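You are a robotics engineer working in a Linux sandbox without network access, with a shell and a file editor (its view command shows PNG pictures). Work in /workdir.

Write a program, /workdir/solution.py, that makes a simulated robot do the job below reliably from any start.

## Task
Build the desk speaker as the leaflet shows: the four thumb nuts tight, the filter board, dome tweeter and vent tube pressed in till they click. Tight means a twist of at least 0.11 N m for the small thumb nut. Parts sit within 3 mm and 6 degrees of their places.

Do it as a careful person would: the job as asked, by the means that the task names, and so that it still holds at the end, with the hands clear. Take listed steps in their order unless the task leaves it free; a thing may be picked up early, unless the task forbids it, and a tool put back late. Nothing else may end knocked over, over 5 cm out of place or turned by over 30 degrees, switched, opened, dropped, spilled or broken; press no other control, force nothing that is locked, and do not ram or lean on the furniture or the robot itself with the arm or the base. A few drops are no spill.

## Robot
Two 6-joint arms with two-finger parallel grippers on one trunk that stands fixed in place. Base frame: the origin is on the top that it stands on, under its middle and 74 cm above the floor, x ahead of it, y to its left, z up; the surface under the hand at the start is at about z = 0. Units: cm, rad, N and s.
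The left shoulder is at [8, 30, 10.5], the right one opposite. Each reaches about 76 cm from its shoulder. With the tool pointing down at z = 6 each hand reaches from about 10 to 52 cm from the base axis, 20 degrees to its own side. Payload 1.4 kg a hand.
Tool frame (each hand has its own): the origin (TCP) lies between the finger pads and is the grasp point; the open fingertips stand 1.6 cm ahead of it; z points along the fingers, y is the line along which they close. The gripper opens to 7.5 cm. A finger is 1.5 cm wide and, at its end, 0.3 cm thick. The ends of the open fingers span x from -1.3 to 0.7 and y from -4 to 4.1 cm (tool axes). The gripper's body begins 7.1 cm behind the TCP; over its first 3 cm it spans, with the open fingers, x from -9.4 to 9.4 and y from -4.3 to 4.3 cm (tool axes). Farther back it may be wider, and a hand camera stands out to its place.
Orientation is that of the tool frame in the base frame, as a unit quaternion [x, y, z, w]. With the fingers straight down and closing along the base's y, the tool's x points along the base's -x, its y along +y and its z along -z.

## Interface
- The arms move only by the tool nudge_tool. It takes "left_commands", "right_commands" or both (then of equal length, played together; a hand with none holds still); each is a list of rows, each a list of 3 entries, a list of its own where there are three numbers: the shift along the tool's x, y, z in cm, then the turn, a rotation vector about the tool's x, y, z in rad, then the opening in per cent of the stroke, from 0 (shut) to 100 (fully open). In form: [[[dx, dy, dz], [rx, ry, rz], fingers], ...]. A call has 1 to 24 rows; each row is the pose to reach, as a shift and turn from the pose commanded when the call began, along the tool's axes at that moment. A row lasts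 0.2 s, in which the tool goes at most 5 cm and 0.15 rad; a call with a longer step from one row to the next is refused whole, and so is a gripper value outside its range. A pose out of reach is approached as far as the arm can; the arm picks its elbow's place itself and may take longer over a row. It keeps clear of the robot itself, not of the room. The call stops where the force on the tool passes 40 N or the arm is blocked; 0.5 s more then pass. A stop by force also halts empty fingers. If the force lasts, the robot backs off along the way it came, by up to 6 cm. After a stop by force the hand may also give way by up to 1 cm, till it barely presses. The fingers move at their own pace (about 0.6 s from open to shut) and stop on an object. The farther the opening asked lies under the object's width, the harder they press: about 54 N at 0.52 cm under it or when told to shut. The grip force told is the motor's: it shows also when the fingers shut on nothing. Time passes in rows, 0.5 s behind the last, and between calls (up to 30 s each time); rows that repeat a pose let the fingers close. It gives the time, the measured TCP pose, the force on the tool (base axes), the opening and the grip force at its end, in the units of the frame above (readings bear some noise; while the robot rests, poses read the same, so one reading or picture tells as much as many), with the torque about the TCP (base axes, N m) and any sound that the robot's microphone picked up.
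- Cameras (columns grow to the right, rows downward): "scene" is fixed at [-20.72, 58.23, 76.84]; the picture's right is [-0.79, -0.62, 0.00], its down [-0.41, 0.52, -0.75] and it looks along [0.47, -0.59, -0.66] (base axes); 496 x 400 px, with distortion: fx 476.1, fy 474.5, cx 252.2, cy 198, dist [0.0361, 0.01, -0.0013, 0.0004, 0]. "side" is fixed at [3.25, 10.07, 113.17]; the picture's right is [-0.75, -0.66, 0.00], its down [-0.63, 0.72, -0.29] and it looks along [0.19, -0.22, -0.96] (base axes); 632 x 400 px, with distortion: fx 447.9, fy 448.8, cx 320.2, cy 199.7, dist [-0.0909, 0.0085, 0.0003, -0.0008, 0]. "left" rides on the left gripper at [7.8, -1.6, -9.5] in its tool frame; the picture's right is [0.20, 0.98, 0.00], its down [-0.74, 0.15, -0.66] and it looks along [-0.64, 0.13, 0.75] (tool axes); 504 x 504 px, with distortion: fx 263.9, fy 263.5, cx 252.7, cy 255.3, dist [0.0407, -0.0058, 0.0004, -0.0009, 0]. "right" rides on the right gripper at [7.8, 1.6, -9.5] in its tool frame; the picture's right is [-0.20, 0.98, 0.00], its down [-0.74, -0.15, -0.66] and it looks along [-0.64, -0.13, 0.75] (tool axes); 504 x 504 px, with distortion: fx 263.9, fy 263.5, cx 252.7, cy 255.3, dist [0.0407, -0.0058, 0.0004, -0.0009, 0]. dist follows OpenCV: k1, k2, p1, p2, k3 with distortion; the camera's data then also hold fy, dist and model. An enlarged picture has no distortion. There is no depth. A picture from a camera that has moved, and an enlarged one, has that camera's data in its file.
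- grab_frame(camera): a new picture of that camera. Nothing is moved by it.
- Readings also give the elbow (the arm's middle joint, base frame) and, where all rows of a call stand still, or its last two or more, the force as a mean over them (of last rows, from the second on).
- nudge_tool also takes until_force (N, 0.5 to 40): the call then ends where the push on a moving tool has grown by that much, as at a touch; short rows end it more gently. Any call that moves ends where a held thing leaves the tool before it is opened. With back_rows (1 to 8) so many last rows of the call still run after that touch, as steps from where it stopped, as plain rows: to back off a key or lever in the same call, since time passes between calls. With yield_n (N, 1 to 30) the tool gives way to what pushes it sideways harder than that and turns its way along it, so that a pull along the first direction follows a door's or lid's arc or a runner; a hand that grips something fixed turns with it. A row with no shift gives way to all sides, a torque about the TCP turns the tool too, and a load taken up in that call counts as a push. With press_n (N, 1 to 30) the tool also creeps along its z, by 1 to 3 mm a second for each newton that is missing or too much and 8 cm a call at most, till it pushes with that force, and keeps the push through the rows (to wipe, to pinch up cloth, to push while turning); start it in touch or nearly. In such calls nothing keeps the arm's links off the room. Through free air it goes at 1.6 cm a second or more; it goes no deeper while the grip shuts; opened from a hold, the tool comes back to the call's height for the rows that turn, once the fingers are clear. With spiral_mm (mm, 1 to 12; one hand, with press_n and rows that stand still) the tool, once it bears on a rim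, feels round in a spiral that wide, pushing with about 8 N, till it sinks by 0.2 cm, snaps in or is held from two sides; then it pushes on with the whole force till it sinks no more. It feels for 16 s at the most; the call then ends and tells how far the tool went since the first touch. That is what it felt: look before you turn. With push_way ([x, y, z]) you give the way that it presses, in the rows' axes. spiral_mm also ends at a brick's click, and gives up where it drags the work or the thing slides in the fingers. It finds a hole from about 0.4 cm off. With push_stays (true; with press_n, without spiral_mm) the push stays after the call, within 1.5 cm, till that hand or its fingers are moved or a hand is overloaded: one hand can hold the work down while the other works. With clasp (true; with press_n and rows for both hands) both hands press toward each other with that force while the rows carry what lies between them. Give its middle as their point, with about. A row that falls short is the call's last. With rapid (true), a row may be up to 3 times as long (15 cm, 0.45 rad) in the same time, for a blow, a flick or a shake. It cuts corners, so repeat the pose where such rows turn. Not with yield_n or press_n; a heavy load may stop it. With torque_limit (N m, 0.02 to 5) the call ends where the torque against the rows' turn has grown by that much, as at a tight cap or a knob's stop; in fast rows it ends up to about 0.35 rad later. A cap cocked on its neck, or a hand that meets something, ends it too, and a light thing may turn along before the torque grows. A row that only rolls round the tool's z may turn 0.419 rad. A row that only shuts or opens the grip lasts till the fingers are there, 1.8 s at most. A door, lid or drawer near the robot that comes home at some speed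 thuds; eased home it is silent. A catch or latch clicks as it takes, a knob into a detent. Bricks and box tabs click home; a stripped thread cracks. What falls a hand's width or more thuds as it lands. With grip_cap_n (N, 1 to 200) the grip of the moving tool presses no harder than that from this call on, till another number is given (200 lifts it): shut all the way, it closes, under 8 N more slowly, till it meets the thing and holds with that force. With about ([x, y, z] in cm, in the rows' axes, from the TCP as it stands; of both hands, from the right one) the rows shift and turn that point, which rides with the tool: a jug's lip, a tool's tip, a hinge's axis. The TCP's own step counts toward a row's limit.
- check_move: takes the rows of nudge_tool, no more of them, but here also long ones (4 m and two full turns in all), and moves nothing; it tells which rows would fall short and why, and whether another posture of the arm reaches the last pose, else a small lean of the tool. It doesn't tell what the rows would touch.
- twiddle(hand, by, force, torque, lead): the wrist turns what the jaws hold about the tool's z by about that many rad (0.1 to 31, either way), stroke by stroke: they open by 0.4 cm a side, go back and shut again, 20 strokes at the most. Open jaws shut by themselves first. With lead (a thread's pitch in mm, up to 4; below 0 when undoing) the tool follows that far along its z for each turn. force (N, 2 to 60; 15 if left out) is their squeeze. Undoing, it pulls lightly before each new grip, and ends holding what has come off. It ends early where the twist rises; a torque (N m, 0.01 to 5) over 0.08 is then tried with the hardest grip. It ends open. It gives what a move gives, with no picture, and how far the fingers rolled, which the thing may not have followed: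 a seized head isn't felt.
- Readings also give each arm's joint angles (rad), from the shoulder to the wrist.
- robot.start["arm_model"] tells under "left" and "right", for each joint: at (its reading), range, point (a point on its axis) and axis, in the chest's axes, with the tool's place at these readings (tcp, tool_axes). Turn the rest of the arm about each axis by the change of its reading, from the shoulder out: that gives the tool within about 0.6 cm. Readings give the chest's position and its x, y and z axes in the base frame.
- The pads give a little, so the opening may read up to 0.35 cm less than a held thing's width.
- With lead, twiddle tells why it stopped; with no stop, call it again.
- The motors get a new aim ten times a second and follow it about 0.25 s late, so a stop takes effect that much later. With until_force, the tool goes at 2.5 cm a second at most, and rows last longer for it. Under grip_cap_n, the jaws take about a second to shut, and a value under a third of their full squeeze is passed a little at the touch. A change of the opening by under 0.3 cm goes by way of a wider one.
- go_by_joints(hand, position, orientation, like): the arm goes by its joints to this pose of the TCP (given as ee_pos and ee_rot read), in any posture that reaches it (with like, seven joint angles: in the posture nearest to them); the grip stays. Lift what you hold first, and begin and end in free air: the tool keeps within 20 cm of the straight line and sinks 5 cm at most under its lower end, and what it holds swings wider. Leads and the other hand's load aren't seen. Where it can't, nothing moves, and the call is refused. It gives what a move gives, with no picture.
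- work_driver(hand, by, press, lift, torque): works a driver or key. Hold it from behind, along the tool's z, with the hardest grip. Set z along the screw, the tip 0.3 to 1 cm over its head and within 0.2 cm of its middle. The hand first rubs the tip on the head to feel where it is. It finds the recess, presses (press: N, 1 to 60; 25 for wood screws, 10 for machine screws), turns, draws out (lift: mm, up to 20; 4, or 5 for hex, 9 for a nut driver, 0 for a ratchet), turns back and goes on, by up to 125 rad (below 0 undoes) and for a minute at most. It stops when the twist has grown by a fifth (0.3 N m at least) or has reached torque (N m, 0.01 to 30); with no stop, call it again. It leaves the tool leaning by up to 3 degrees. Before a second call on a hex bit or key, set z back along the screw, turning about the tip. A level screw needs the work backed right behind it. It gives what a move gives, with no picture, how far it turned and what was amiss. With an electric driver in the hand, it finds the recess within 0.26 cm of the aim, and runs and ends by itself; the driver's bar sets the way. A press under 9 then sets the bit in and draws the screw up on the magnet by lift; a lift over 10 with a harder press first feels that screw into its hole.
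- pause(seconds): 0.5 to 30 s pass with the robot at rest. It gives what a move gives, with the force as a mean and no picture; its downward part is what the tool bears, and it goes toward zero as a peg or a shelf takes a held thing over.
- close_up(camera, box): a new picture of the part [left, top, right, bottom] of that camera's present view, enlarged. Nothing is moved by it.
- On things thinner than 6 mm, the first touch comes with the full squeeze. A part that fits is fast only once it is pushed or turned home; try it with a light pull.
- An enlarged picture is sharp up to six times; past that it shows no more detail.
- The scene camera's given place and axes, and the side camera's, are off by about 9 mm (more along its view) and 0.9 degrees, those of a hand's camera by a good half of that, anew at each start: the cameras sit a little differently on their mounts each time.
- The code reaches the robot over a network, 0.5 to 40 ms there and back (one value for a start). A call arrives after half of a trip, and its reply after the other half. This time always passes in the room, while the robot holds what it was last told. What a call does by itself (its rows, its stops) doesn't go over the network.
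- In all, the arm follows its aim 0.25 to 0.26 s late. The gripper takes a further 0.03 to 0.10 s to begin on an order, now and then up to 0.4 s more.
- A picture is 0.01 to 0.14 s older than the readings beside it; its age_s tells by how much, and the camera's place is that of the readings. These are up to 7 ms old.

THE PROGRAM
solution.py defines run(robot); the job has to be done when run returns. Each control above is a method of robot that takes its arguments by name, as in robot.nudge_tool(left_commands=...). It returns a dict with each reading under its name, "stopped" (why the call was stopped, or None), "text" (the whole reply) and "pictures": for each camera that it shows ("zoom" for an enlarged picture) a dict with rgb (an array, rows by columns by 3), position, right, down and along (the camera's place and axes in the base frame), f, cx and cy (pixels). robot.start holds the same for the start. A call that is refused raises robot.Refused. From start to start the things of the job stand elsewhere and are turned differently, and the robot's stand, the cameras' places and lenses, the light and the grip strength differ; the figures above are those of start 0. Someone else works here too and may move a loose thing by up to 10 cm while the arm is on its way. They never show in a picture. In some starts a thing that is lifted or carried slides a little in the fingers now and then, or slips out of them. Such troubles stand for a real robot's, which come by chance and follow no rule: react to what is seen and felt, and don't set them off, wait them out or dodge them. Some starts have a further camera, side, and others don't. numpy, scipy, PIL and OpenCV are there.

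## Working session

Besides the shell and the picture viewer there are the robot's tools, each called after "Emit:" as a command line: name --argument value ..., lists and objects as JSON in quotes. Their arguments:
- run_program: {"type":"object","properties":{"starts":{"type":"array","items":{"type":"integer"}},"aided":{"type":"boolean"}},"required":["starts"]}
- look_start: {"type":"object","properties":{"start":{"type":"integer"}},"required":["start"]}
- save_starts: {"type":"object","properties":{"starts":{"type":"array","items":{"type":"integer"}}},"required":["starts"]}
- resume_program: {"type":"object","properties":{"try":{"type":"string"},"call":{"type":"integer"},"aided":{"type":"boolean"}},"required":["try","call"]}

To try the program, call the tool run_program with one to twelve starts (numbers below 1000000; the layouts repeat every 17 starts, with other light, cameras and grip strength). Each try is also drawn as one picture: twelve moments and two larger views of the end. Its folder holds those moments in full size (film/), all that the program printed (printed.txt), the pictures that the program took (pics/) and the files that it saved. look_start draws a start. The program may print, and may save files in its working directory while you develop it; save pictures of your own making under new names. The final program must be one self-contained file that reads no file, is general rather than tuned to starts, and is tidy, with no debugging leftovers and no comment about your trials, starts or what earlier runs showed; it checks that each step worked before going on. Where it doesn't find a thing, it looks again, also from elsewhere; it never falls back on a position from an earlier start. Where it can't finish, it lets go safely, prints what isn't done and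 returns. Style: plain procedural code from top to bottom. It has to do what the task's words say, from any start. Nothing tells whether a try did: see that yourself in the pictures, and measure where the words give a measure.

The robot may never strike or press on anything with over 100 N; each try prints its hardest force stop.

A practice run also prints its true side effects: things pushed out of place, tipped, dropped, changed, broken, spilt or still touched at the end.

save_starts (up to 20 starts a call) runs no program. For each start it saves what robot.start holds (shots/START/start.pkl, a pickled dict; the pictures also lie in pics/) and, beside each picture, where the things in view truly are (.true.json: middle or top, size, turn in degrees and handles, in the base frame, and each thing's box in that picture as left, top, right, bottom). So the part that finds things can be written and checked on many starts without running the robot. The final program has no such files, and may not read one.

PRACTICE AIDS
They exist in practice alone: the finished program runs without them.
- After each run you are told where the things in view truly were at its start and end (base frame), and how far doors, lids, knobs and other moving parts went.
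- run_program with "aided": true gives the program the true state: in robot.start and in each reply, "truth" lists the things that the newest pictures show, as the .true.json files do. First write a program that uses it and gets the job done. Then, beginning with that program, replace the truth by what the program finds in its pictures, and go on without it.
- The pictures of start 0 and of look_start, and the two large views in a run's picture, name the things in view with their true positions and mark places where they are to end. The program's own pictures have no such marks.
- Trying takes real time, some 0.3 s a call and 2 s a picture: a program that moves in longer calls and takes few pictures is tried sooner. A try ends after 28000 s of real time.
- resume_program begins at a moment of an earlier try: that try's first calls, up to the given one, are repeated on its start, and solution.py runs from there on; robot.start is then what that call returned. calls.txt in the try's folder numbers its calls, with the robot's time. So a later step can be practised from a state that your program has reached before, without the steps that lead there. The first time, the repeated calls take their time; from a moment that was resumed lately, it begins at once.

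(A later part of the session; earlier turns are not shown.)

```bash
cd /workdir; cat src/6move.py src/7survey.py
```

```text
# ---------------------------------------------------------------- moving without hitting anything

STROKE = 7.5
# Lift of the forearm and fold of the arm, in rad, that a path may take to get over things.
DETOURS = [(0, 0), (0.1, 0.06), (0.2, 0.12), (0.1, 0.3), (0.35, 0.2), (0.25, 0.45), (0.55, 0.35), (0.4, 0.7), (0.75, 0.6)]


def call(name, **arguments):
    reply = getattr(W["robot"], name)(**arguments)
    if "left_ee_pos" in reply:
        read_arms(reply)
    note_call(name, arguments, reply)  #DEV
    return reply


def hand_points(hand, gap):
    """Points on the fingers, the gripper's body and its camera, each with the room that it needs."""
    points, sections = [], np.array(FINGER)
    for z in (1.6, 1.1, 0.5, -0.2, -0.9, -1.8, -2.8, -3.9, -5.1, -6.6):
        back, inner, outer = (np.interp(-z, -sections[:, 0], column) for column in sections.T[1:])
        points += [(x, k * (gap / 2 + y), z, 0.17 - 0.06 * z) for x in np.linspace(0.68, back, 2 + int(0.7 - back))
                   for y in (inner, outer) for k in SIDES]
    points += [(x, y, z, 0.8) for x in np.linspace(-9.4, 5, 8) for y in (-4.2, -1.4, 1.4, 4.2) for z in (-7.1, -12) if x < 0 or abs(y) < 2 or z < -8]
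    housing = apply(camera_mount(hand), [(x, y, z) for x in (-2.2, 0, 2.2) for y in (-2.2, 0, 2.2) for z in (0, -2.5)])
    return np.vstack([points, np.c_[housing, np.full(len(housing), 0.8)]])


def edge_points(body, T, room):
    """Points along the edges of a body, thinned out, each with the room that it needs."""
    a, b = body["points"][body["ends"][:, 0]], body["points"][body["ends"][:, 1]]
    points = np.vstack([a + (b - a) * share for share in np.linspace(0, 1, 16)])
    points = points[np.unique(np.round(points / min(1.5, body["radius"] / 3)), axis=0, return_index=True)[1]]
    return np.c_[apply(T, points), np.full(len(points), room)]


def arm_points(frames):
    """Balls along the upper arm, the forearm and the wrist."""
    balls = [(2, (0, 0, 15)), (3, (0, 0, 0)), (3, (4, 0, 6)), (3, (14, 0, 6)), (4, (0, 0, 0)), (5, (0, 0, 0)), (6, (0, 0, -4))]
    return np.array([(*apply(frames[k], point), 5.0) for k, point in balls])


def obstacles(hand, skip=None):
    other = HANDS[hand == "left"]
    bodies = [(MAST, np.eye(4))] + limbs(other) + limbs(hand)[:1]
    return bodies + [(thing["shape"], where(thing)) for thing in [W[other]] + known() if thing is not skip and thing.get("on") is not W[hand]]


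def on_grid(field, points):
    cell = np.clip(np.round(points[:, :2] - CELLS[0, :2]).astype(int), 0, (len(GRID_X) - 1, len(GRID_Y) - 1))
    return field.reshape(len(GRID_X), -1)[cell[:, 0], cell[:, 1]]


def distances(points, bodies, limit=7.0):
    """From each point to the nearest body or tall obstacle."""
    nearest = np.minimum(limit, np.maximum(on_grid(W["to tall"], points), points[:, 2] - on_grid(W["tall"], points)))
    for body, T in bodies:
        local = (points[:, :3] - T[:3, 3]) @ T[:3, :3]
        near = np.nonzero(np.linalg.norm(local - body["middle"], axis=1) < body["radius"] + limit)[0]
        if len(near):
            d = local[near].astype(np.float32) @ body["planes"][:, :3].T + np.where(body["lids"], -1e3, body["planes"][:, 3])
            d = np.maximum.reduceat(d, body["starts"], axis=1)
            for h in np.nonzero(body["hole"])[0]:
                d[:, :h] = np.maximum(d[:, :h], -d[:, h:h + 1])
            nearest[near] = np.minimum(nearest[near], d[:, ~body["hole"]].min(1))
    return nearest


def clearance(hand, qs, points, bodies, tools=None):
    """For each posture, how much more room than it needs the arm has; points ride with the tool."""
    chains = [chain(hand, q + W["x"][W[hand]["states"][OFFSET]]) for q in qs]
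    tools = [frames[-1] for frames in chains] if tools is None else tools
    riding = np.vstack([np.c_[apply(T, points[:, :3]), points[:, 3]] for T in tools])
    balls = np.vstack([arm_points(frames) for frames in chains])
    return np.minimum(*((np.minimum(distances(p, bodies, limit), p[:, 2]) - p[:, 3]).reshape(len(qs), -1).min(1) for p, limit in ((riding, 3.0), (balls, 7.0))))


def riding_points(hand):
    arm = W[hand]
    points = hand_points(hand, max(arm["gap"], arm["opening"]))
    return np.vstack([points, edge_points(arm["load"]["shape"], relative(arm, arm["load"])[0], 0.2)]) if arm["load"] else points


def route(hand, goal):
    """A clear path of joint readings from where the arm is to a goal, or None."""
    start, points, bodies = W[hand]["q"], riding_points(hand), obstacles(hand)
    ends = np.minimum(1.0, clearance(hand, [start, goal], points, bodies)) - 0.15
    detours = [np.array([0, -fold, fold - lift, lift * 0.8, 0, 0]) for lift, fold in DETOURS]
    pairs = [(d, d) for d in detours] + [pair for d in detours[2:] for pair in ((d, detours[0]), (detours[0], d))]
    pairs += [detours[k] + W["rng"].normal(0, 0.25, (2, 6)) for k in W["rng"].integers(2, len(detours), 40)]
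    for first, second in pairs:
        corners = np.clip([start, start + first, goal + second, goal], np.minimum(LOW + 0.03, start), np.maximum(HIGH - 0.03, start))
        marks = np.r_[0, np.cumsum(np.abs(np.diff(corners, axis=0)) @ (45, 45, 35, 22, 18, 12) + 1e-3)]
        along = np.linspace(0, marks[-1], 3 + int(marks[-1] / 2.5))
        path = np.array([np.interp(along, marks, column) for column in corners.T]).T
        needed = np.minimum(1.0, np.minimum(ends[0] + 0.12 * along, ends[1] + 0.12 * (marks[-1] - along)))
        if all(np.all(clearance(hand, path[k::4], points, bodies) >= needed[k::4]) for k in (2, 0, 1, 3) if k < len(path)):
            return path
    return None


def nudge(hand, poses, **options):
    """One call that takes the tool, as the arm reads it, through these poses."""
    back, fingers = inv(chain(hand, W[hand]["q"])[-1]), min(100.0, 100 * W[hand]["opening"] / STROKE)
    rows = [[step[:3].tolist(), step[3:].tolist(), fingers] for step in (untwist(back @ T) for T in poses)]
    return call("nudge_tool", **{hand + "_commands": rows}, **options)


def follow(hand, path):
    """Runs along a path, easing in and out. False if the arm was stopped."""
    tools = [chain(hand, q)[-1] for q in path]
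    pace = (2.5, 0.09) if W[hand]["load"] else (3.8, 0.11)
    steps = [untwist(inv(a) @ b) for a, b in zip(tools, tools[1:])]
    marks = np.r_[0, np.cumsum([max(np.linalg.norm(s[:3]) / pace[0], np.linalg.norm(s[3:]) / pace[1], 1e-6) for s in steps])]
    for part in np.array_split(np.linspace(0, marks[-1], 601), 1 + int(marks[-1] / 19)):
        count = 3 + int(part[-1] - part[0])
        speed = np.minimum(1, np.minimum(np.arange(count) + 1, count - np.arange(count)) / 2)
        along = part[0] + (part[-1] - part[0]) * np.cumsum(speed) / speed.sum()
        qs = np.array([np.interp(along, marks, column) for column in path.T]).T
        if nudge(hand, [chain(hand, q)[-1] for q in qs])["stopped"]:
            return False
    return True


def travel(hand, goal):
    """Takes the arm through free air to these joint readings."""
    if np.abs(goal - W[hand]["q"]).max() < 0.01:
        return True
    path = route(hand, goal)
    note("travel", hand, goal, "no route" if path is None else len(path))  #DEV
    return path is not None and follow(hand, path)


def shift(hand, T, step=1.0, rest=0, **options):
    """Moves the tool straight to where it really is at this pose, by so many cm a row."""
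    start = chain(hand, W[hand]["q"])[-1]
    way = untwist(inv(start) @ chain(hand, readings_for(hand, T))[-1])
    count = min(24 - rest, 1 + int(max(np.linalg.norm(way[:3]) / step, np.linalg.norm(way[3:]) / 0.06)))
    return nudge(hand, [start @ twist(way * min(1, (k + 1) / count)) for k in range(count + rest)], **options)


def rise(hand, height, step=0.8):
    """Lifts the tool straight up, as far as the arm's reach allows."""
    T = where(W[hand])
    while height > 0.3 and joint_room(readings_for(hand, at(0, 0, height) @ T)) < 0:
        height -= 0.3
    return shift(hand, at(0, 0, height) @ T, step)


def set_fingers(hand, opening, **options):
    W[hand]["opening"] = min(opening, STROKE)
    return nudge(hand, [chain(hand, W[hand]["q"])[-1]] * 2, **options)


def posture(hand, turn, reach, height, tilt, roll=0.0):
    """Joint readings for the tool at a turn about the shoulder, a reach from it and a height, tilted outward."""
    T = at(*BASE[hand][:2], 0, turn) @ pose(ry(-tilt) @ rz(roll) @ DOWN, (reach, 0, height))
    return joint_angles(hand, T) - W["x"][W[hand]["states"][OFFSET]]


def park(hand):
    """Lifts an arm out of the other's way."""
    outward = 1 if hand == "left" else -1
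    for turn, reach in ((0.7, 30), (0.35, 30), (0, 30), (0, 36), (-0.2, 36), (-0.5, 36)):
        q = posture(hand, outward * turn, reach, 26, 0.6)
        if clearance(hand, [q], riding_points(hand), obstacles(hand))[0] > 1.5 and travel(hand, q):
            return
# ---------------------------------------------------------------- getting to know the arms and the bench

LANDMARKS = ("cabinet", "baffle", "holder", "driver")
# Reach, height, tilt and roll of the tool when its camera scans the bench.
LOOKOUTS = [(30, 22, 0.4, 0), (24, 15, 0.05, 0), (36, 24, 0.5, 0), (46, 21, 0.55, 0), (17, 14, 0, 0)]
LOOKOUTS += [(reach, height, tilt, k * roll) for reach, height, tilt, roll in ((30, 15, 0.08, 1.9), (40, 18, 0.25, 1.3), (32, 20, 0.3, 0.9)) for k in SIDES]


def lookouts(hand, worth, points):
    """Clear postures for looking, best first by the worth of the points that come into view."""
    lens, found = dict(focal=264.0, centre=252.0), []
    for turn in np.arange(-1.8, 1.81, 0.3):
        for lookout in LOOKOUTS:
            q = posture(hand, turn, *lookout)
            if joint_room(q) > 0.03:
                seen = apply(inv(where(dict(W["cameras"][hand], on=dict(hand=hand, q=q)))), points)
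                u, v = project(lens, seen).T
                shown = (seen[:, 2] > 5) & (u > 20) & (u < 484) & (v > 20) & (v < np.interp(np.abs(u - 270), (60, 110, 190), (330, 250, 310)))
                gain = worth[shown] @ np.interp(264 / np.linalg.norm(seen[shown], axis=1), (2.5, 6), (0, 1))
                found.append((gain / (1 + 0.08 * np.abs(q - W[hand]["q"]).sum()), q))
    body, bodies = riding_points(hand), obstacles(hand)
    for gain, q in sorted(found, key=lambda entry: -entry[0]):
        under = apply(chain(hand, q)[-1], body[:, :3])
        if on_grid(W["sighted"] | (np.abs(CELLS[:, 1]) < 36) & (CELLS[:, 0] < 45), under).mean() > 0.6 and clearance(hand, [q], body, bodies)[0] > 1.8:
            yield gain, q


def scan(hand, worth, points, least, avoid=()):
    """Goes to the best lookout that can be reached and takes in what is seen from there."""
    for attempt, (gain, q) in zip(range(12), lookouts(hand, worth, points)):
        if gain < least:
            break
        if all(np.abs(q - other).max() > 0.5 for other in avoid) and travel(hand, q):
            note("scan", hand, gain)  #DEV
            observe(snap(hand))
            return True
    return False


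def find_fingers(hand):
    """Learns how the camera sits on its mount from the fingers in its picture."""
    for opening in (7.4, 2.5):
        set_fingers(hand, opening)
        tips = [(x, y * (opening / 2 + 1.5), z) for x, z in ((0.7, 3), (0.7, -4), (-4, -3)) for y in SIDES]
        sight(snap(hand, apply(where(W[hand]), tips)), W[hand], 0.3)


def calibrate():
    """Finds the big things, and learns each arm's faults by looking at them from several postures."""
    for name in W["cameras"]:
        if name not in HANDS:
            observe(develop(name, W["robot"].start["pictures"][name]), LANDMARKS)
    for hand in HANDS:
        note_bench(*(lambda view: (view, unexplained(view)))(develop(hand, W["robot"].start["pictures"][hand])))
    for hand in HANDS:
        travel(hand, posture(hand, 0, 28, 14, 0.05))
        find_fingers(hand)
        park(hand)
    for hand in HANDS:
        done = []
        for _ in range(3):
            marks = [thing for thing in known("loose") if thing["kind"] in LANDMARKS]
            points = np.vstack([around(thing, 0) for thing in marks] or [CELLS[::50]])
            if scan(hand, np.ones(len(points)), points, 0.5, done):
                done.append(W[hand]["q"])
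        park(hand)


def survey(wanted):
    """Scans the bench where it has been seen least, until wanted() holds."""
    reach = np.min([np.linalg.norm(CELLS - BASE[hand], axis=1) for hand in HANDS], 0) < 80
    for least in (400, 60, 8):
        for hand in sorted(HANDS, key=lambda hand: -W["unseen"] @ (np.linalg.norm(CELLS - BASE[hand], axis=1) < 45) * W["bare"].mean()):
            moved = False
            while not wanted():
                near_mat = cv2.dilate(W["bare"].reshape(len(GRID_X), -1).astype(np.uint8), np.ones((7, 7))).ravel() > 0
                worth = W["unseen"] * reach * np.where(near_mat, 1, 0.25 * ~W["sighted"]) * (W["to tall"].ravel() > 0)
                if not scan(hand, 5 * worth[::5], CELLS[::5], least):
                    break
                moved = True
            if moved:
                park(hand)
    return wanted()
```

Emit:
run_program --starts '[0,4,9,13]' --aided true

```text
start 0: the program ran to its end; ended at 60 s after 30 calls; force stops 0; side effects: none; picture: runs/007_start0/film.png
truly, at the start (base frame, cm): desk speaker cabinet middle [18.9, -12.8, 3.6], turned 95.0 degrees; damping ring middle [54.1, -47.3, 1.1], turned 64.0 degrees; window brace middle [35.0, -25.5, 3.6], turned -90.0 degrees; walnut dowel middle [52.7, -24.6, 1.5], turned 3.0 degrees; walnut dowel middle [43.4, -36.2, 1.5], turned 70.0 degrees; walnut dowel middle [26.3, -33.6, 1.5], turned -37.0 degrees; front baffle middle [28.8, 31.6, 1.9], turned -177.0 degrees; bass driver middle [25.0, 7.4, 3.5], turned -175.0 degrees; filter board middle [46.1, -18.4, 1.3], turned -16.0 degrees; small thumb nut middle [29.8, -4.4, 0.7], turned 56.0 degrees; small thumb nut middle [50.8, -34.2, 0.7], turned -95.0 degrees; small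 thumb nut middle [19.3, -39.5, 0.7], turned -120.0 degrees; small thumb nut middle [47.5, -44.2, 0.7], turned -127.0 degrees; dome tweeter middle [46.0, -0.6, 1.4], turned 160.0 degrees; bass vent tube middle [47.3, -8.6, 2.3], turned 12.0 degrees; leaflet middle [65.9, -2.7, 13.3], turned -90.0 degrees
truly, at the end (base frame, cm): desk speaker cabinet middle [18.9, -12.8, 3.6], turned 95.0 degrees; damping ring middle [54.1, -47.3, 1.1], turned 64.0 degrees; window brace middle [35.0, -25.5, 3.6], turned -90.0 degrees; walnut dowel middle [52.7, -24.6, 1.5], turned 3.0 degrees; walnut dowel middle [43.4, -36.2, 1.5], turned 70.0 degrees; walnut dowel middle [26.3, -33.6, 1.5], turned -37.0 degrees; front baffle middle [28.8, 31.6, 1.9], turned -177.0 degrees; bass driver middle [25.0, 7.4, 3.5], turned -175.0 degrees; filter board middle [46.1, -18.4, 1.3], turned -16.0 degrees; small thumb nut middle [29.8, -4.4, 0.7], turned 56.0 degrees; small thumb nut middle [50.8, -34.2, 0.7], turned -95.0 degrees; small thumb nut middle [19.3, -39.5, 0.7], turned -120.0 degrees; small thumb nut middle [47.5, -44.2, 0.7], turned -127.0 degrees; dome tweeter middle [46.0, -0.6, 1.4], turned 160.0 degrees; bass vent tube middle [47.3, -8.6, 2.3], turned 12.0 degrees
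[] 11 10.936334265

start 4: the program ran to its end; ended at 97 s after 36 calls; force stops 0; side effects: none; picture: runs/007_start4/film.png
truly, at the start (base frame, cm): desk speaker cabinet middle [33.7, 24.2, 3.6], turned -92.0 degrees; damping ring middle [53.9, -15.7, 1.1], turned -1.0 degrees; window brace middle [35.0, 4.5, 3.6], turned -90.0 degrees; walnut dowel middle [38.6, -16.7, 1.5], turned 134.0 degrees; walnut dowel middle [41.2, -9.9, 1.5], turned 11.0 degrees; walnut dowel middle [43.4, 32.5, 1.5], turned -178.0 degrees; walnut dowel middle [47.3, -5.1, 1.5], turned 8.0 degrees; front baffle middle [53.5, 59.7, 2.5], turned -131.0 degrees; bass driver middle [25.5, 46.7, 3.5], turned -85.0 degrees; filter board middle [19.3, 18.5, 1.3], turned 82.0 degrees; small thumb nut middle [27.5, -22.0, 0.7], turned 65.0 degrees; small thumb nut middle [20.7, 11.1, 0.7], turned 172.0 degrees; small thumb nut middle [23.6, 2.2, 0.7], turned 79.0 degrees; small thumb nut middle [46.9, 8.1, 0.7], turned -89.0 degrees; dome tweeter middle [13.6, 46.7, 1.4], turned 12.0 degrees; bass vent tube middle [26.3, 8.7, 2.3], turned -95.0 degrees
truly, at the end (base frame, cm): desk speaker cabinet middle [33.7, 24.2, 3.6], turned -92.0 degrees; damping ring middle [53.9, -15.7, 1.1], turned -1.0 degrees; window brace middle [35.0, 4.5, 3.6], turned -90.0 degrees; walnut dowel middle [38.6, -16.7, 1.5], turned 134.0 degrees; walnut dowel middle [41.2, -9.9, 1.5], turned 11.0 degrees; walnut dowel middle [43.4, 32.5, 1.5], turned -178.0 degrees; walnut dowel middle [47.3, -5.1, 1.5], turned 8.0 degrees; front baffle middle [53.5, 59.7, 2.5], turned -131.0 degrees; bass driver middle [25.5, 46.7, 3.5], turned -85.0 degrees; filter board middle [19.3,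 18.5, 1.3], turned 82.0 degrees; small thumb nut middle [27.5, -22.0, 0.7], turned 65.0 degrees; small thumb nut middle [20.7, 11.1, 0.7], turned 172.0 degrees; small thumb nut middle [23.6, 2.2, 0.7], turned 79.0 degrees; small thumb nut middle [46.9, 8.1, 0.7], turned -89.0 degrees; dome tweeter middle [13.6, 46.7, 1.4], turned 12.0 degrees; bass vent tube middle [26.3, 8.7, 2.3], turned -95.0 degrees
[] 13 35.422897593

start 9: the program ran to its end; ended at 3730 s after 3848 calls; force stops 0; side effects: none; picture: runs/007_start9/film.png
truly, at the start (base frame, cm): desk speaker cabinet middle [19.0, 20.4, 3.6], turned -128.0 degrees; damping ring middle [2.4, -16.1, 1.1], turned -146.0 degrees; window brace middle [17.3, -3.9, 3.6], turned -135.0 degrees; walnut dowel middle [15.2, -14.9, 1.5], turned -114.0 degrees; walnut dowel middle [6.5, -3.4, 1.5], turned 27.0 degrees; walnut dowel middle [29.1, -5.7, 1.5], turned -28.0 degrees; walnut dowel middle [26.6, 13.2, 1.5], turned -25.0 degrees; front baffle middle [67.1, 22.8, 2.5], turned -34.0 degrees; bass driver middle [34.9, 34.9, 3.5], turned 32.0 degrees; filter board middle [34.2, 11.1, 1.3], turned -48.0 degrees; small thumb nut middle [35.3, -7.3, 0.7], turned 30.0 degrees; small thumb nut middle [19.5, -21.7, 0.7], turned -50.0 degrees; small thumb nut middle [28.0, -15.3, 0.7], turned -78.0 degrees; small thumb nut middle [18.0, -26.0, 0.7], turned -176.0 degrees; dome tweeter middle [58.7, 39.8, 1.4], turned 147.0 degrees; bass vent tube middle [42.5, -0.1, 2.3], turned -144.0 degrees
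truly, at the end (base frame, cm): desk speaker cabinet middle [19.0, 20.4, 3.6], turned -128.0 degrees; damping ring middle [2.4, -16.1, 1.1], turned -146.0 degrees; window brace middle [17.3, -3.9, 3.6], turned -135.0 degrees; walnut dowel middle [15.2, -14.9, 1.5], turned -114.0 degrees; walnut dowel middle [6.5, -3.4, 1.5], turned 27.0 degrees; walnut dowel middle [29.1, -5.7, 1.5], turned -28.0 degrees; walnut dowel middle [26.6, 13.2, 1.5], turned -25.0 degrees; front baffle middle [67.1, 22.8, 2.5], turned -34.0 degrees; bass driver middle [34.9, 34.9, 3.5], turned 32.0 degrees; filter board middle [34.2, 11.1, 1.3], turned -48.0 degrees; small thumb nut middle [35.3, -7.3, 0.7], turned 30.0 degrees; small thumb nut middle [19.5, -21.7, 0.7], turned -50.0 degrees; small thumb nut middle [28.0, -15.3, 0.7], turned -78.0 degrees; small thumb nut middle [18.0, -26.0, 0.7], turned -176.0 degrees; dome tweeter middle [58.7, 39.8, 1.4], turned 147.0 degrees; bass vent tube middle [42.5, -0.1, 2.3], turned -144.0 degrees
[] 3734 3511.539540875

start 13: the program did not end by itself; ended at 10317 s after 9869 calls; force stops 0; side effects: none; picture: runs/007_start13/film.png
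truly, at the start (base frame, cm): desk speaker cabinet middle [47.0, -12.4, 3.6], turned 1.0 degrees; damping ring middle [6.5, -10.2, 1.1], turned 40.0 degrees; window brace middle [24.5, -5.0, 3.6], turned -180.0 degrees; walnut dowel middle [48.6, 2.6, 1.5], turned 142.0 degrees; walnut dowel middle [26.7, 13.7, 1.5], turned -84.0 degrees; walnut dowel middle [-5.7, -4.6, 1.5], turned 29.0 degrees; walnut dowel middle [35.1, -23.6, 1.5], turned 78.0 degrees; front baffle middle [73.7, -18.0, 2.5], turned -180.0 degrees; bass driver middle [55.7, 15.4, 3.5], turned -154.0 degrees; filter board middle [26.9, -20.1, 1.3], turned 177.0 degrees; small thumb nut middle [-1.2, -25.6, 0.7], turned -175.0 degrees; small thumb nut middle [30.5, 3.1, 0.7], turned -65.0 degrees; small thumb nut middle [31.1, -7.5, 0.7], turned 156.0 degrees; small thumb nut middle [10.8, 8.8, 0.7], turned 86.0 degrees; dome tweeter middle [70.4, -5.6, 1.4], turned 103.0 degrees; bass vent tube middle [20.3, -19.1, 2.3], turned -163.0 degrees
truly, at the end (base frame, cm): desk speaker cabinet middle [47.0, -12.4, 3.6], turned 1.0 degrees; damping ring middle [6.5, -10.2, 1.1], turned 40.0 degrees; window brace middle [24.5, -5.0, 3.6], turned -180.0 degrees; walnut dowel middle [48.6, 2.6, 1.5], turned 142.0 degrees; walnut dowel middle [26.7, 13.7, 1.5], turned -84.0 degrees; walnut dowel middle [-5.7, -4.6, 1.5], turned 29.0 degrees; walnut dowel middle [35.1, -23.6, 1.5], turned 78.0 degrees; front baffle middle [73.7, -18.0, 2.5], turned -180.0 degrees; bass driver middle [55.7, 15.4, 3.5], turned -154.0 degrees; filter board middle [26.9, -20.1, 1.3], turned 177.0 degrees; small thumb nut middle [-1.2, -25.6, 0.7], turned -175.0 degrees; small thumb nut middle [30.5, 3.1, 0.7], turned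 -65.0 degrees; small thumb nut middle [31.1, -7.5, 0.7], turned 156.0 degrees; small thumb nut middle [10.8, 8.8, 0.7], turned 86.0 degrees; dome tweeter middle [70.4, -5.6, 1.4], turned 103.0 degrees; bass vent tube middle [20.3, -19.1, 2.3], turned -163.0 degrees
```

```bash
cd /workdir; du -sh runs/007*; df -h . | tail -1; cut -c1-220 runs/007_start0/log.txt | head -150
```

```text
9.1M	runs/007_start0
3.0G	runs/007_start13
9.9M	runs/007_start4
1.2G	runs/007_start9
/dev/vda        252G  5.8G   76G   8% /
[0] try scene cabinet [ 21.  -10.2] score -1.24 share 0.70 part 1.00 px 6376 match 0.98
[0] try scene cabinet [ 19.97 -10.2 ] score -1.25 share 0.69 part 1.00 px 6393 match 0.98
[0] try scene cabinet [ 19.97 -10.2 ] score -1.27 share 0.81 part 1.00 px 6393 match 0.99
[0] FOUND cabinet [ 19.96 -13.12   0.  ] yaw 96 
[0] try scene baffle [29.77 32.17] score -1.22 share 0.69 part 0.84 px 6115 match 1.00
[0] try scene baffle [28.83 32.17] score -1.33 share 0.36 part 0.83 px 6083 match 0.86
[0] try scene baffle [29.77 33.11] score -1.49 share 0.69 part 0.84 px 6118 match 1.00
[0] FOUND baffle [29.36 31.47  0.89] yaw -176 
[0] try scene holder [ 36.63 -26.37] score -0.57 share 0.88 part 0.83 px 1441 match 0.99
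[0] try scene holder [ 36.63 -26.37] score -0.92 share 0.88 part 0.83 px 1453 match 0.99
[0] try scene holder [ 38.   -25.69] score -0.97 share 0.88 part 0.82 px 1442 match 0.99
[0] FOUND holder [ 36.19 -25.65   0.  ] yaw -90 
[0] try scene driver [26.14  6.64] score -0.87 share 0.73 part 0.88 px 1451 match 0.88
[0] try scene driver [26.14  6.64] score -0.87 share 0.75 part 0.88 px 1434 match 0.88
[0] try scene driver [26.14  6.64] score -0.88 share 0.75 part 0.88 px 1447 match 0.88
[0] FOUND driver [25.93  6.92  0.  ] yaw 34 
[0] fit side pic0 cabinet loose share 0.86 col 1.00 part 1.00 px 5578 m0 0.93 blur 10.1 d [ 1.87  0.45 -0.26] [-0.2 -0.6 -0.3]
[0] fit side pic0 baffle loose share 0.83 col 0.96 part 0.43 px 2133 m0 0.97 blur 2.1 d [-0.16  0.11 -0.24] [-0.2  0.1 -0.2]
[0] fit side pic0 holder loose share 0.82 col 1.00 part 0.81 px 1778 m0 1.00 blur 0.8 d [-0.04 -0.16  0.1 ] [-0.  -0.1  0.1]
[0] fit side pic0 driver loose share 0.84 col 0.88 part 1.00 px 1573 m0 0.86 blur 0.9 d [-0.03  0.37  0.37] [ 0.1 -0.1  0.1]
[0] travel left [0.   0.15 1.59 1.35 1.57 0.  ] 12
[1] nudge_tool left t=3.7 rows 4  at [33.98 29.82 14.05] F [5.0, 1.0, 2.6] gap 7.5 0.0 
[2] nudge_tool left t=4.6 rows 2  at [33.95 29.87 13.99] F [1.9, -0.7, 0.7] gap 7.5 0.0 
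[3] fit left pic1 gripper  share 0.47 col 1.00 part 0.26 px 75062 m0 0.98 blur 24.8 d [-0.1  -0.28 -0.1 ] [ 0.2 -0.1 -0.2]
[4] nudge_tool left t=6.0 rows 2  at [33.91 29.91 14.04] F [0.9, -0.7, -0.1] gap 2.54 0.0 
[5] fit left pic2 gripper  share 0.54 col 1.00 part 0.27 px 98486 m0 0.98 blur 2.4 d [-0.04  0.02 -0.  ] [-0.2  0.2  0.1]
[5] travel left [-0.7  -0.16  1.49  1.22  1.57  0.  ] 23
[6] nudge_tool left t=8.8 rows 11  at [29.15 49.24 25.73] F [-1.1, -2.2, -3.1] gap 2.54 0.0 
[6] travel right [0.   0.15 1.59 1.35 1.57 0.  ] 13
[7] nudge_tool right t=10.1 rows 4  at [ 34.08 -29.93  13.89] F [3.7, 1.0, 2.0] gap 7.5 0.1 
[8] nudge_tool right t=11.0 rows 2  at [ 34.07 -29.92  13.88] F [1.8, 0.5, 0.3] gap 7.5 0.2 
[9] fit right pic3 gripper  share 0.29 col 0.98 part 0.26 px 75062 m0 0.96 blur 24.8 d [-0.35 -0.24  0.04] [ 0.6 -0.5  0. ]
[10] nudge_tool right t=12.6 rows 2  at [ 34.05 -30.    13.97] F [0.2, -0.5, -0.4] gap 2.55 0.1 
[11] fit right pic4 gripper  share 0.73 col 0.98 part 0.26 px 92554 m0 0.92 blur 43.0 d [-0.33 -0.11 -0.25] [-0.5  0.3 -0.4]
[11] travel right [-0.7  -0.16  1.49  1.22  1.57  0.  ] 23
[12] nudge_tool right t=15.5 rows 11  at [ 28.92 -49.27  25.69] F [0.8, 1.8, -1.3] gap 2.55 0.0 
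[12] travel left [1.08 0.06 1.48 1.31 1.54 0.79] 43
[13] nudge_tool left t=19.7 rows 18  at [17.68  0.12 19.87] F [-0.9, 3.3, -4.1] gap 2.54 0.0 
[13] scan left 17.154000795809043
[14] fit left pic5 cabinet loose share 0.86 col 1.00 part 1.00 px 40352 m0 0.97 blur 47.8 d [-0.27  0.66  0.27] [ 0.2  0.5 -2.2]
[14] fit left pic5 holder loose share 0.91 col 0.98 part 0.38 px 1896 m0 0.97 blur 1.0 d [0.05 0.   0.06] [ 0.1 -0.2 -0.1]
[14] fit left pic5 driver loose share 0.75 col 0.94 part 1.00 px 9004 m0 0.90 blur 1.5 d [0.07 0.21 0.3 ] [ 0.2 -0.4 -0. ]
[14] fit left pic5 brace loose share 0.88 col 1.00 part 0.77 px 1673 m0 1.00 blur 2.3 d [-0.02 -0.03 -0.02] [-0.  -0.2 -0.2]
[14] try left ring [ 54.66 -47.69] score -0.68 share 0.88 part 1.00 px 401 match 0.88
[14] FOUND ring [ 54.18 -47.05   0.  ] yaw -2 err [0.08 0.25 0.  ] tilt 0
[14] try left tweeter [49.29 -9.34] score -1.21 share 0.34 part 1.00 px 497 match 0.91
[14] try left tweeter [48.4  -9.03] score -1.18 share 0.41 part 1.00 px 498 match 0.91
[14] try left tweeter [ 47.69 -63.06] score -2.02 share 0.04 part 0.90 px 365 match 0.68
[14] try left tweeter [ 75.4 -42.6] score -0.85 share 0.00 part 0.06 px 11 match 0.95
[14] try left tube [48.45 -9.02] score -1.07 share 0.56 part 1.00 px 545 match 0.99
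[14] FOUND tube [47.21 -8.69 -0.  ] yaw 9 err [-0.09 -0.09 -0.05] tilt 0
[14] try left board [ 45.7  -19.66] score -1.35 share 0.79 part 0.27 px 139 match 0.92
[14] try left board [ 45.24 -18.51] score -1.35 share 0.77 part 0.22 px 139 match 0.94
[14] try left board [ 45.7  -20.11] score -1.37 share 0.77 part 0.29 px 149 match 0.88
[14] try left nut [ 51.   -34.21] score -1.34 share 0.60 part 0.92 px 59 match 0.90
[14] FOUND nut [ 50.96 -34.12  -0.  ] yaw -4 err [ 0.16  0.08 -0.  ] tilt 0
[14] try left nut [ 47.62 -44.19] score -1.30 share 0.71 part 1.00 px 69 match 0.81
[14] FOUND nut [ 47.73 -44.14  -0.  ] yaw 4 err [ 0.23  0.06 -0.  ] tilt 0
[14] try left nut [30.06 -4.73] score -1.62 share 1.00 part 0.31 px 54 match 1.00
[14] try left dowel [ 14.8 -35.2] score -4.00 share 0.00 part 0.00 px 0 match 0.00
[14] try left dowel [ 26.69 -34.  ] score -1.50 share 0.50 part 0.91 px 120 match 0.97
[14] FOUND dowel [ 26.57 -33.81  -0.  ] yaw 1 err [ 0.27 -0.21 -0.  ] tilt 0
[14] try left dowel [ 44.31 -37.14] score -1.06 share 0.83 part 0.98 px 65 match 0.88
[14] FOUND dowel [ 43.52 -36.2    0.  ] yaw -3 err [0.12 0.   0.  ] tilt 0
[14] try left dowel [37.23 18.49] score -1.79 share 0.18 part 1.00 px 145 match 0.48
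[14] travel left [ 1.2  -0.04  1.48  1.3   1.56 -0.03] 10
[15] nudge_tool left t=24.1 rows 11  at [16.86  2.12 21.78] F [-0.3, 1.4, -1.7] gap 2.54 0.0 
[15] scan left 14.93743599806115
[16] fit left pic6 cabinet loose share 0.82 col 0.99 part 0.98 px 24132 m0 0.97 blur 3.8 d [ 0.04 -0.24 -0.05] [-0.2  0.1 -0. ]
[16] fit left pic6 holder loose share 0.93 col 0.96 part 0.26 px 681 m0 0.96 blur 0.6 d [ 0.01 -0.    0.03] [ 0.  -0.1 -0. ]
[16] fit left pic6 driver loose share 0.75 col 0.91 part 0.77 px 15558 m0 0.92 blur 1.2 d [0.   0.01 0.12] [ 0.1 -0.2  0. ]
[16] fit left pic6 brace loose share 0.76 col 1.00 part 0.49 px 674 m0 1.00 blur 0.4 d [-0.01  0.02  0.02] [-0.   0.1  0.1]
[16] fit left pic6 tube loose share 0.74 col 0.97 part 1.00 px 730 m0 0.97 blur 1.2 d [ 0.04  0.04 -0.05] [-0.   0.1 -2.4]
[16] try left tweeter [46.   -0.69] score -0.66 share 0.57 part 1.00 px 1168 match 0.88
[16] FOUND tweeter [45.86 -0.69 -0.  ] yaw 3 err [-0.14 -0.09 -0.05] tilt 0
[16] try left board [ 46.12 -18.5 ] score -1.08 share 0.71 part 1.00 px 603 match 0.83
[16] try left board [ 46.12 -18.5 ] score -1.19 share 0.72 part 1.00 px 597 match 0.84
[16] try left board [ 46.12 -18.5 ] score -1.25 share 0.73 part 1.00 px 600 match 0.85
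[16] FOUND board [ 46.25 -18.36  -0.  ] yaw -14 err [ 0.15  0.04 -0.  ] tilt 0
[16] try left nut [30.   -4.73] score -1.08 share 0.72 part 0.99 px 198 match 0.94
[16] FOUND nut [29.79 -4.56  0.  ] yaw 3 err [-0.01 -0.16  0.  ] tilt 0
[16] try left nut [ 19.65 -39.83] score -1.29 share 0.44 part 1.00 px 64 match 0.86
[16] try left dowel [ 14.11 -33.6 ] score -1.75 share 0.00 part 0.15 px 11 match 0.19
[16] try left dowel [27.37 -3.63] score -0.77 share 0.00 part 0.17 px 24 match 0.63
[16] try left dowel [11.23 -6.29] score -0.87 share 0.00 part 0.04 px 9 match 0.85
[16] try left dowel [25.6  -2.06] score -0.95 share 0.00 part 0.07 px 11 match 0.97
[16] travel left [ 1.32  0.05  1.47  1.31  1.6  -0.82] 10
[17] nudge_tool left t=28.1 rows 11  at [17.35  0.18 20.19] F [-0.3, 1.9, -0.8] gap 2.54 0.1 
[17] scan left 15.043126761020112
[18] fit left pic7 cabinet loose share 0.79 col 0.97 part 0.96 px 25304 m0 0.98 blur 2.0 d [-0.06 -0.13  0.04] [-0.1  0.3 -0. ]
[18] fit left pic7 holder loose share 0.95 col 0.95 part 0.52 px 2401 m0 0.96 blur 0.7 d [0.01 0.01 0.04] [ 0.  -0.1  0. ]
[18] fit left pic7 brace loose share 0.87 col 1.00 part 0.83 px 2123 m0 1.00 blur 0.5 d [-0.02  0.03  0.01] [0.  0.1 0.1]
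[18] fit left pic7 ring loose share 0.99 col 0.86 part 1.00 px 521 m0 0.85 blur 0.9 d [ 0.02 -0.01  0.06] [-0.1 -0.1  0.6]
[18] fit left pic7 board loose share 0.64 col 0.85 part 1.00 px 1778 m0 0.84 blur 0.8 d [ 0.11 -0.04 -0.01] [ 0.   0.  -0.8]
[18] fit left pic7 nut loose share 0.59 col 0.84 part 1.00 px 113 m0 0.84 blur 1.0 d [-0.03  0.   -0.  ] [-0.  0. -0.]
[18] fit left pic7 nut loose share 0.62 col 0.78 part 1.00 px 73 m0 0.79 blur 0.7 d [ 0.    0.02 -0.  ] [ 0.  -0.  -6.6]
[18] fit left pic7 nut loose share 0.73 col 0.93 part 1.00 px 379 m0 0.90 blur 1.4 d [ 0.06 -0.01  0.  ] [ 0.  -0.  -0.7]
[18] fit left pic7 dowel loose share 0.89 col 0.98 part 0.78 px 59 m0 0.97 blur 1.1 d [-0.01  0.05 -0.01] [0.  0.  1.5]
[18] try left nut [ -4.42 -23.46] score -2.11 share 0.16 part 1.00 px 96 match 0.68
[18] try left dowel [ 42.8 -37.8] score -4.00 share 0.00 part 1.00 px 70 match 0.00
[18] try left dowel [ -2.63 -20.4 ] score -2.02 share 0.06 part 1.00 px 85 match 0.22
[18] try left dowel [ 12.63 -33.  ] score -1.87 share 0.00 part 0.15 px 8 match 0.30
[18] try left dowel [ 27.17 -34.  ] score -1.12 share 0.00 part 0.09 px 6 match 0.27
[18] try left dowel [ -3.31 -25.4 ] score -2.05 share 0.05 part 0.99 px 69 match 0.53
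[18] try left dowel [26.51 -5.29] score -1.05 share 0.00 part 0.08 px 16 match 0.61
[18] travel left [-0.68 -0.17  1.49  1.21  1.57 -0.02] 47
[19] nudge_tool left t=32.5 rows 15  at [35.86 22.14 22.76] F [0.0, 0.5, -0.4] gap 2.54 0.1 
[20] nudge_tool left t=36.0 rows 15  at [28.95 49.37 25.87] F [0.2, -0.3, 0.1] gap 2.54 0.0 
[20] travel right [ 0.9   0.    1.72  1.37  1.57 -0.  ] 39
[21] nudge_tool right t=40.3 rows 18  at [ 21.01 -11.22  15.07] F [1.8, 2.6, 2.4] gap 2.55 0.1 
[21] scan right 14.35549706324572
[22] fit right pic8 cabinet loose share 0.22 col 0.93 part 0.66 px 75571 m0 0.94 blur 46.2 d [-1.02 -2.24 -3.64] [ 1.4  2.7 -4.3]
[22] fit right pic8 baffle loose share 0.68 col 0.96 part 0.87 px 5470 m0 0.62 blur 41.6 d [-0.5  -0.27  2.01] [-1.6  1.1 -1.3]
[22] fit right pic8 driver loose share 0.70 col 0.88 part 0.79 px 4157 m0 0.85 blur 3.2 d [ 0.07  0.32 -0.03] [-0.5 -0.  -0.5]
[22] fit right pic8 brace loose share 0.78 col 0.99 part 0.53 px 3557 m0 0.99 blur 4.6 d [ 0.03 -0.05 -0.02] [-0.2  0.5 -0.2]
[22] fit right pic8 tube loose share 0.62 col 0.96 part 1.00 px 1025 m0 0.97 blur 1.0 d [ 0.01 -0.01 -0.08] [ 0.   0.2 -0.7]
[22] fit right pic8 board loose share 0.67 col 0.86 part 1.00 px 1680 m0 0.86 blur 0.6 d [ 0.1 -0.1  0. ] [-0.  -0.  -0.2]
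[22] fit right pic8 nut loose share 0.79 col 0.93 part 0.54 px 118 m0 0.87 blur 0.7 d [ 0.03 -0.11 -0.04] [ 0.2 -0.   2.5]
[22] try right dowel [ 53.49 -24.57] score -0.77 share 0.89 part 0.88 px 166 match 0.81
[22] FOUND dowel [ 53.14 -24.49  -0.  ] yaw 2 err [ 0.44  0.11 -0.  ] tilt 0
[22] try right dowel [55.6  20.14] score -1.83 share 0.12 part 1.00 px 60 match 0.34
[22] try right dowel [47.8 16.4] score -2.06 share 0.04 part 1.00 px 72 match 0.29
[22] travel right [ 1.33  0.03  1.47  1.31  1.6  -0.76] 18
[23] nudge_tool right t=45.0 rows 13  at [17.64 -0.47 19.62] F [-0.8, -2.6, -2.3] gap 2.55 0.1 
[23] scan right 16.120810482595697
[24] fit right pic9 cabinet loose share 0.72 col 0.98 part 0.20 px 28454 m0 0.85 blur 20.0 d [ 0.73 -0.73 -0.06] [-0.8 -0.7 -0.3]
[24] fit right pic9 baffle loose share 0.77 col 1.00 part 0.89 px 5125 m0 0.97 blur 1.4 d [-0.15  0.    0.35] [-0.5 -0.1 -0.3]
[24] fit right pic9 driver loose share 0.82 col 0.93 part 1.00 px 8138 m0 0.92 blur 0.5 d [0.02 0.04 0.06] [-0.1 -0.1  0. ]
[24] try right dowel [37.83 17.43] score -1.85 share 0.12 part 1.00 px 143 match 0.41
[24] try right dowel [46.26 17.  ] score -1.98 share 0.03 part 1.00 px 183 match 0.31
[24] try right dowel [52.74 30.97] score -1.96 share 0.50 part 0.73 px 84 match 0.81
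[24] FOUND dowel [53.03 31.17  0.  ] yaw 2 err [ 0.33 55.77  0.  ] tilt 0
[24] travel right [1.08 0.03 1.48 1.3  1.53 0.81] 15
[25] nudge_tool right t=50.0 rows 19  at [17.97 -0.23 19.65] F [-1.7, -1.2, -2.5] gap 2.55 0.0 
[25] scan right 14.312223043296775
[26] fit right pic10 cabinet loose share 0.86 col 0.99 part 0.43 px 43393 m0 0.99 blur 6.5 d [-0.02  0.17 -0.1 ] [ 0.1  0.2 -0.9]
[26] fit right pic10 baffle loose share 0.76 col 0.99 part 0.99 px 10011 m0 0.99 blur 1.1 d [-0.11  0.06 -0.11] [ 0.2  0.1 -0.1]
[26] fit right pic10 driver loose share 0.82 col 0.92 part 1.00 px 6250 m0 0.92 blur 0.4 d [ 0.01 -0.    0.02] [-0. -0. -0.]
[26] fit right pic10 tube loose share 0.68 col 0.97 part 1.00 px 703 m0 0.95 blur 0.6 d [-0.   -0.07  0.02] [-0. -0.  1.]
[26] fit right pic10 board loose share 0.73 col 0.86 part 1.00 px 1057 m0 0.85 blur 0.4 d [ 0.01 -0.04  0.01] [-0.  0.  0.]
[26] fit right pic10 nut loose share 0.88 col 1.00 part 0.30 px 61 m0 1.00 blur 0.5 d [-0.01 -0.01 -0.01] [-0.   0.   0.3]
[26] fit right pic10 dowel loose share 0.82 col 0.80 part 1.00 px 105 m0 0.76 blur 1.0 d [-0.02 -0.06 -0.01] [  0.   0. -16.]
[26] fit right pic10 dowel loose share 0.00 col 0.00 part 1.00 px 49 m0 0.60 blur 1.1 d [0. 0. 0.] [0. 0. 0.]
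[26] try right nut [41.61 30.44] score -2.37 share 0.00 part 0.40 px 33 match 0.99
[26] travel right [-0.69 -0.18  1.48  1.21  1.59  0.04] 43
[27] nudge_tool right t=54.8 rows 18  at [ 29.01 -49.24  26.01] F [0.0, 1.4, -0.7] gap 2.55 0.2 
[27] travel right [-0.89 -0.24  1.96  1.39  1.59  0.04] 15
[28] nudge_tool right t=57.0 rows 8  at [ 17.05 -44.03  14.4 ] F [1.9, -0.6, 1.3] gap 2.55 0.0 
[28] scan right 800.6062723424866
[29] fit right pic11 ring loose share 0.91 col 0.95 part 0.68 px 1049 m0 0.93 blur 6.9 d [-0.6  -1.21 -0.15] [-1.3  0.6  2.3]
```

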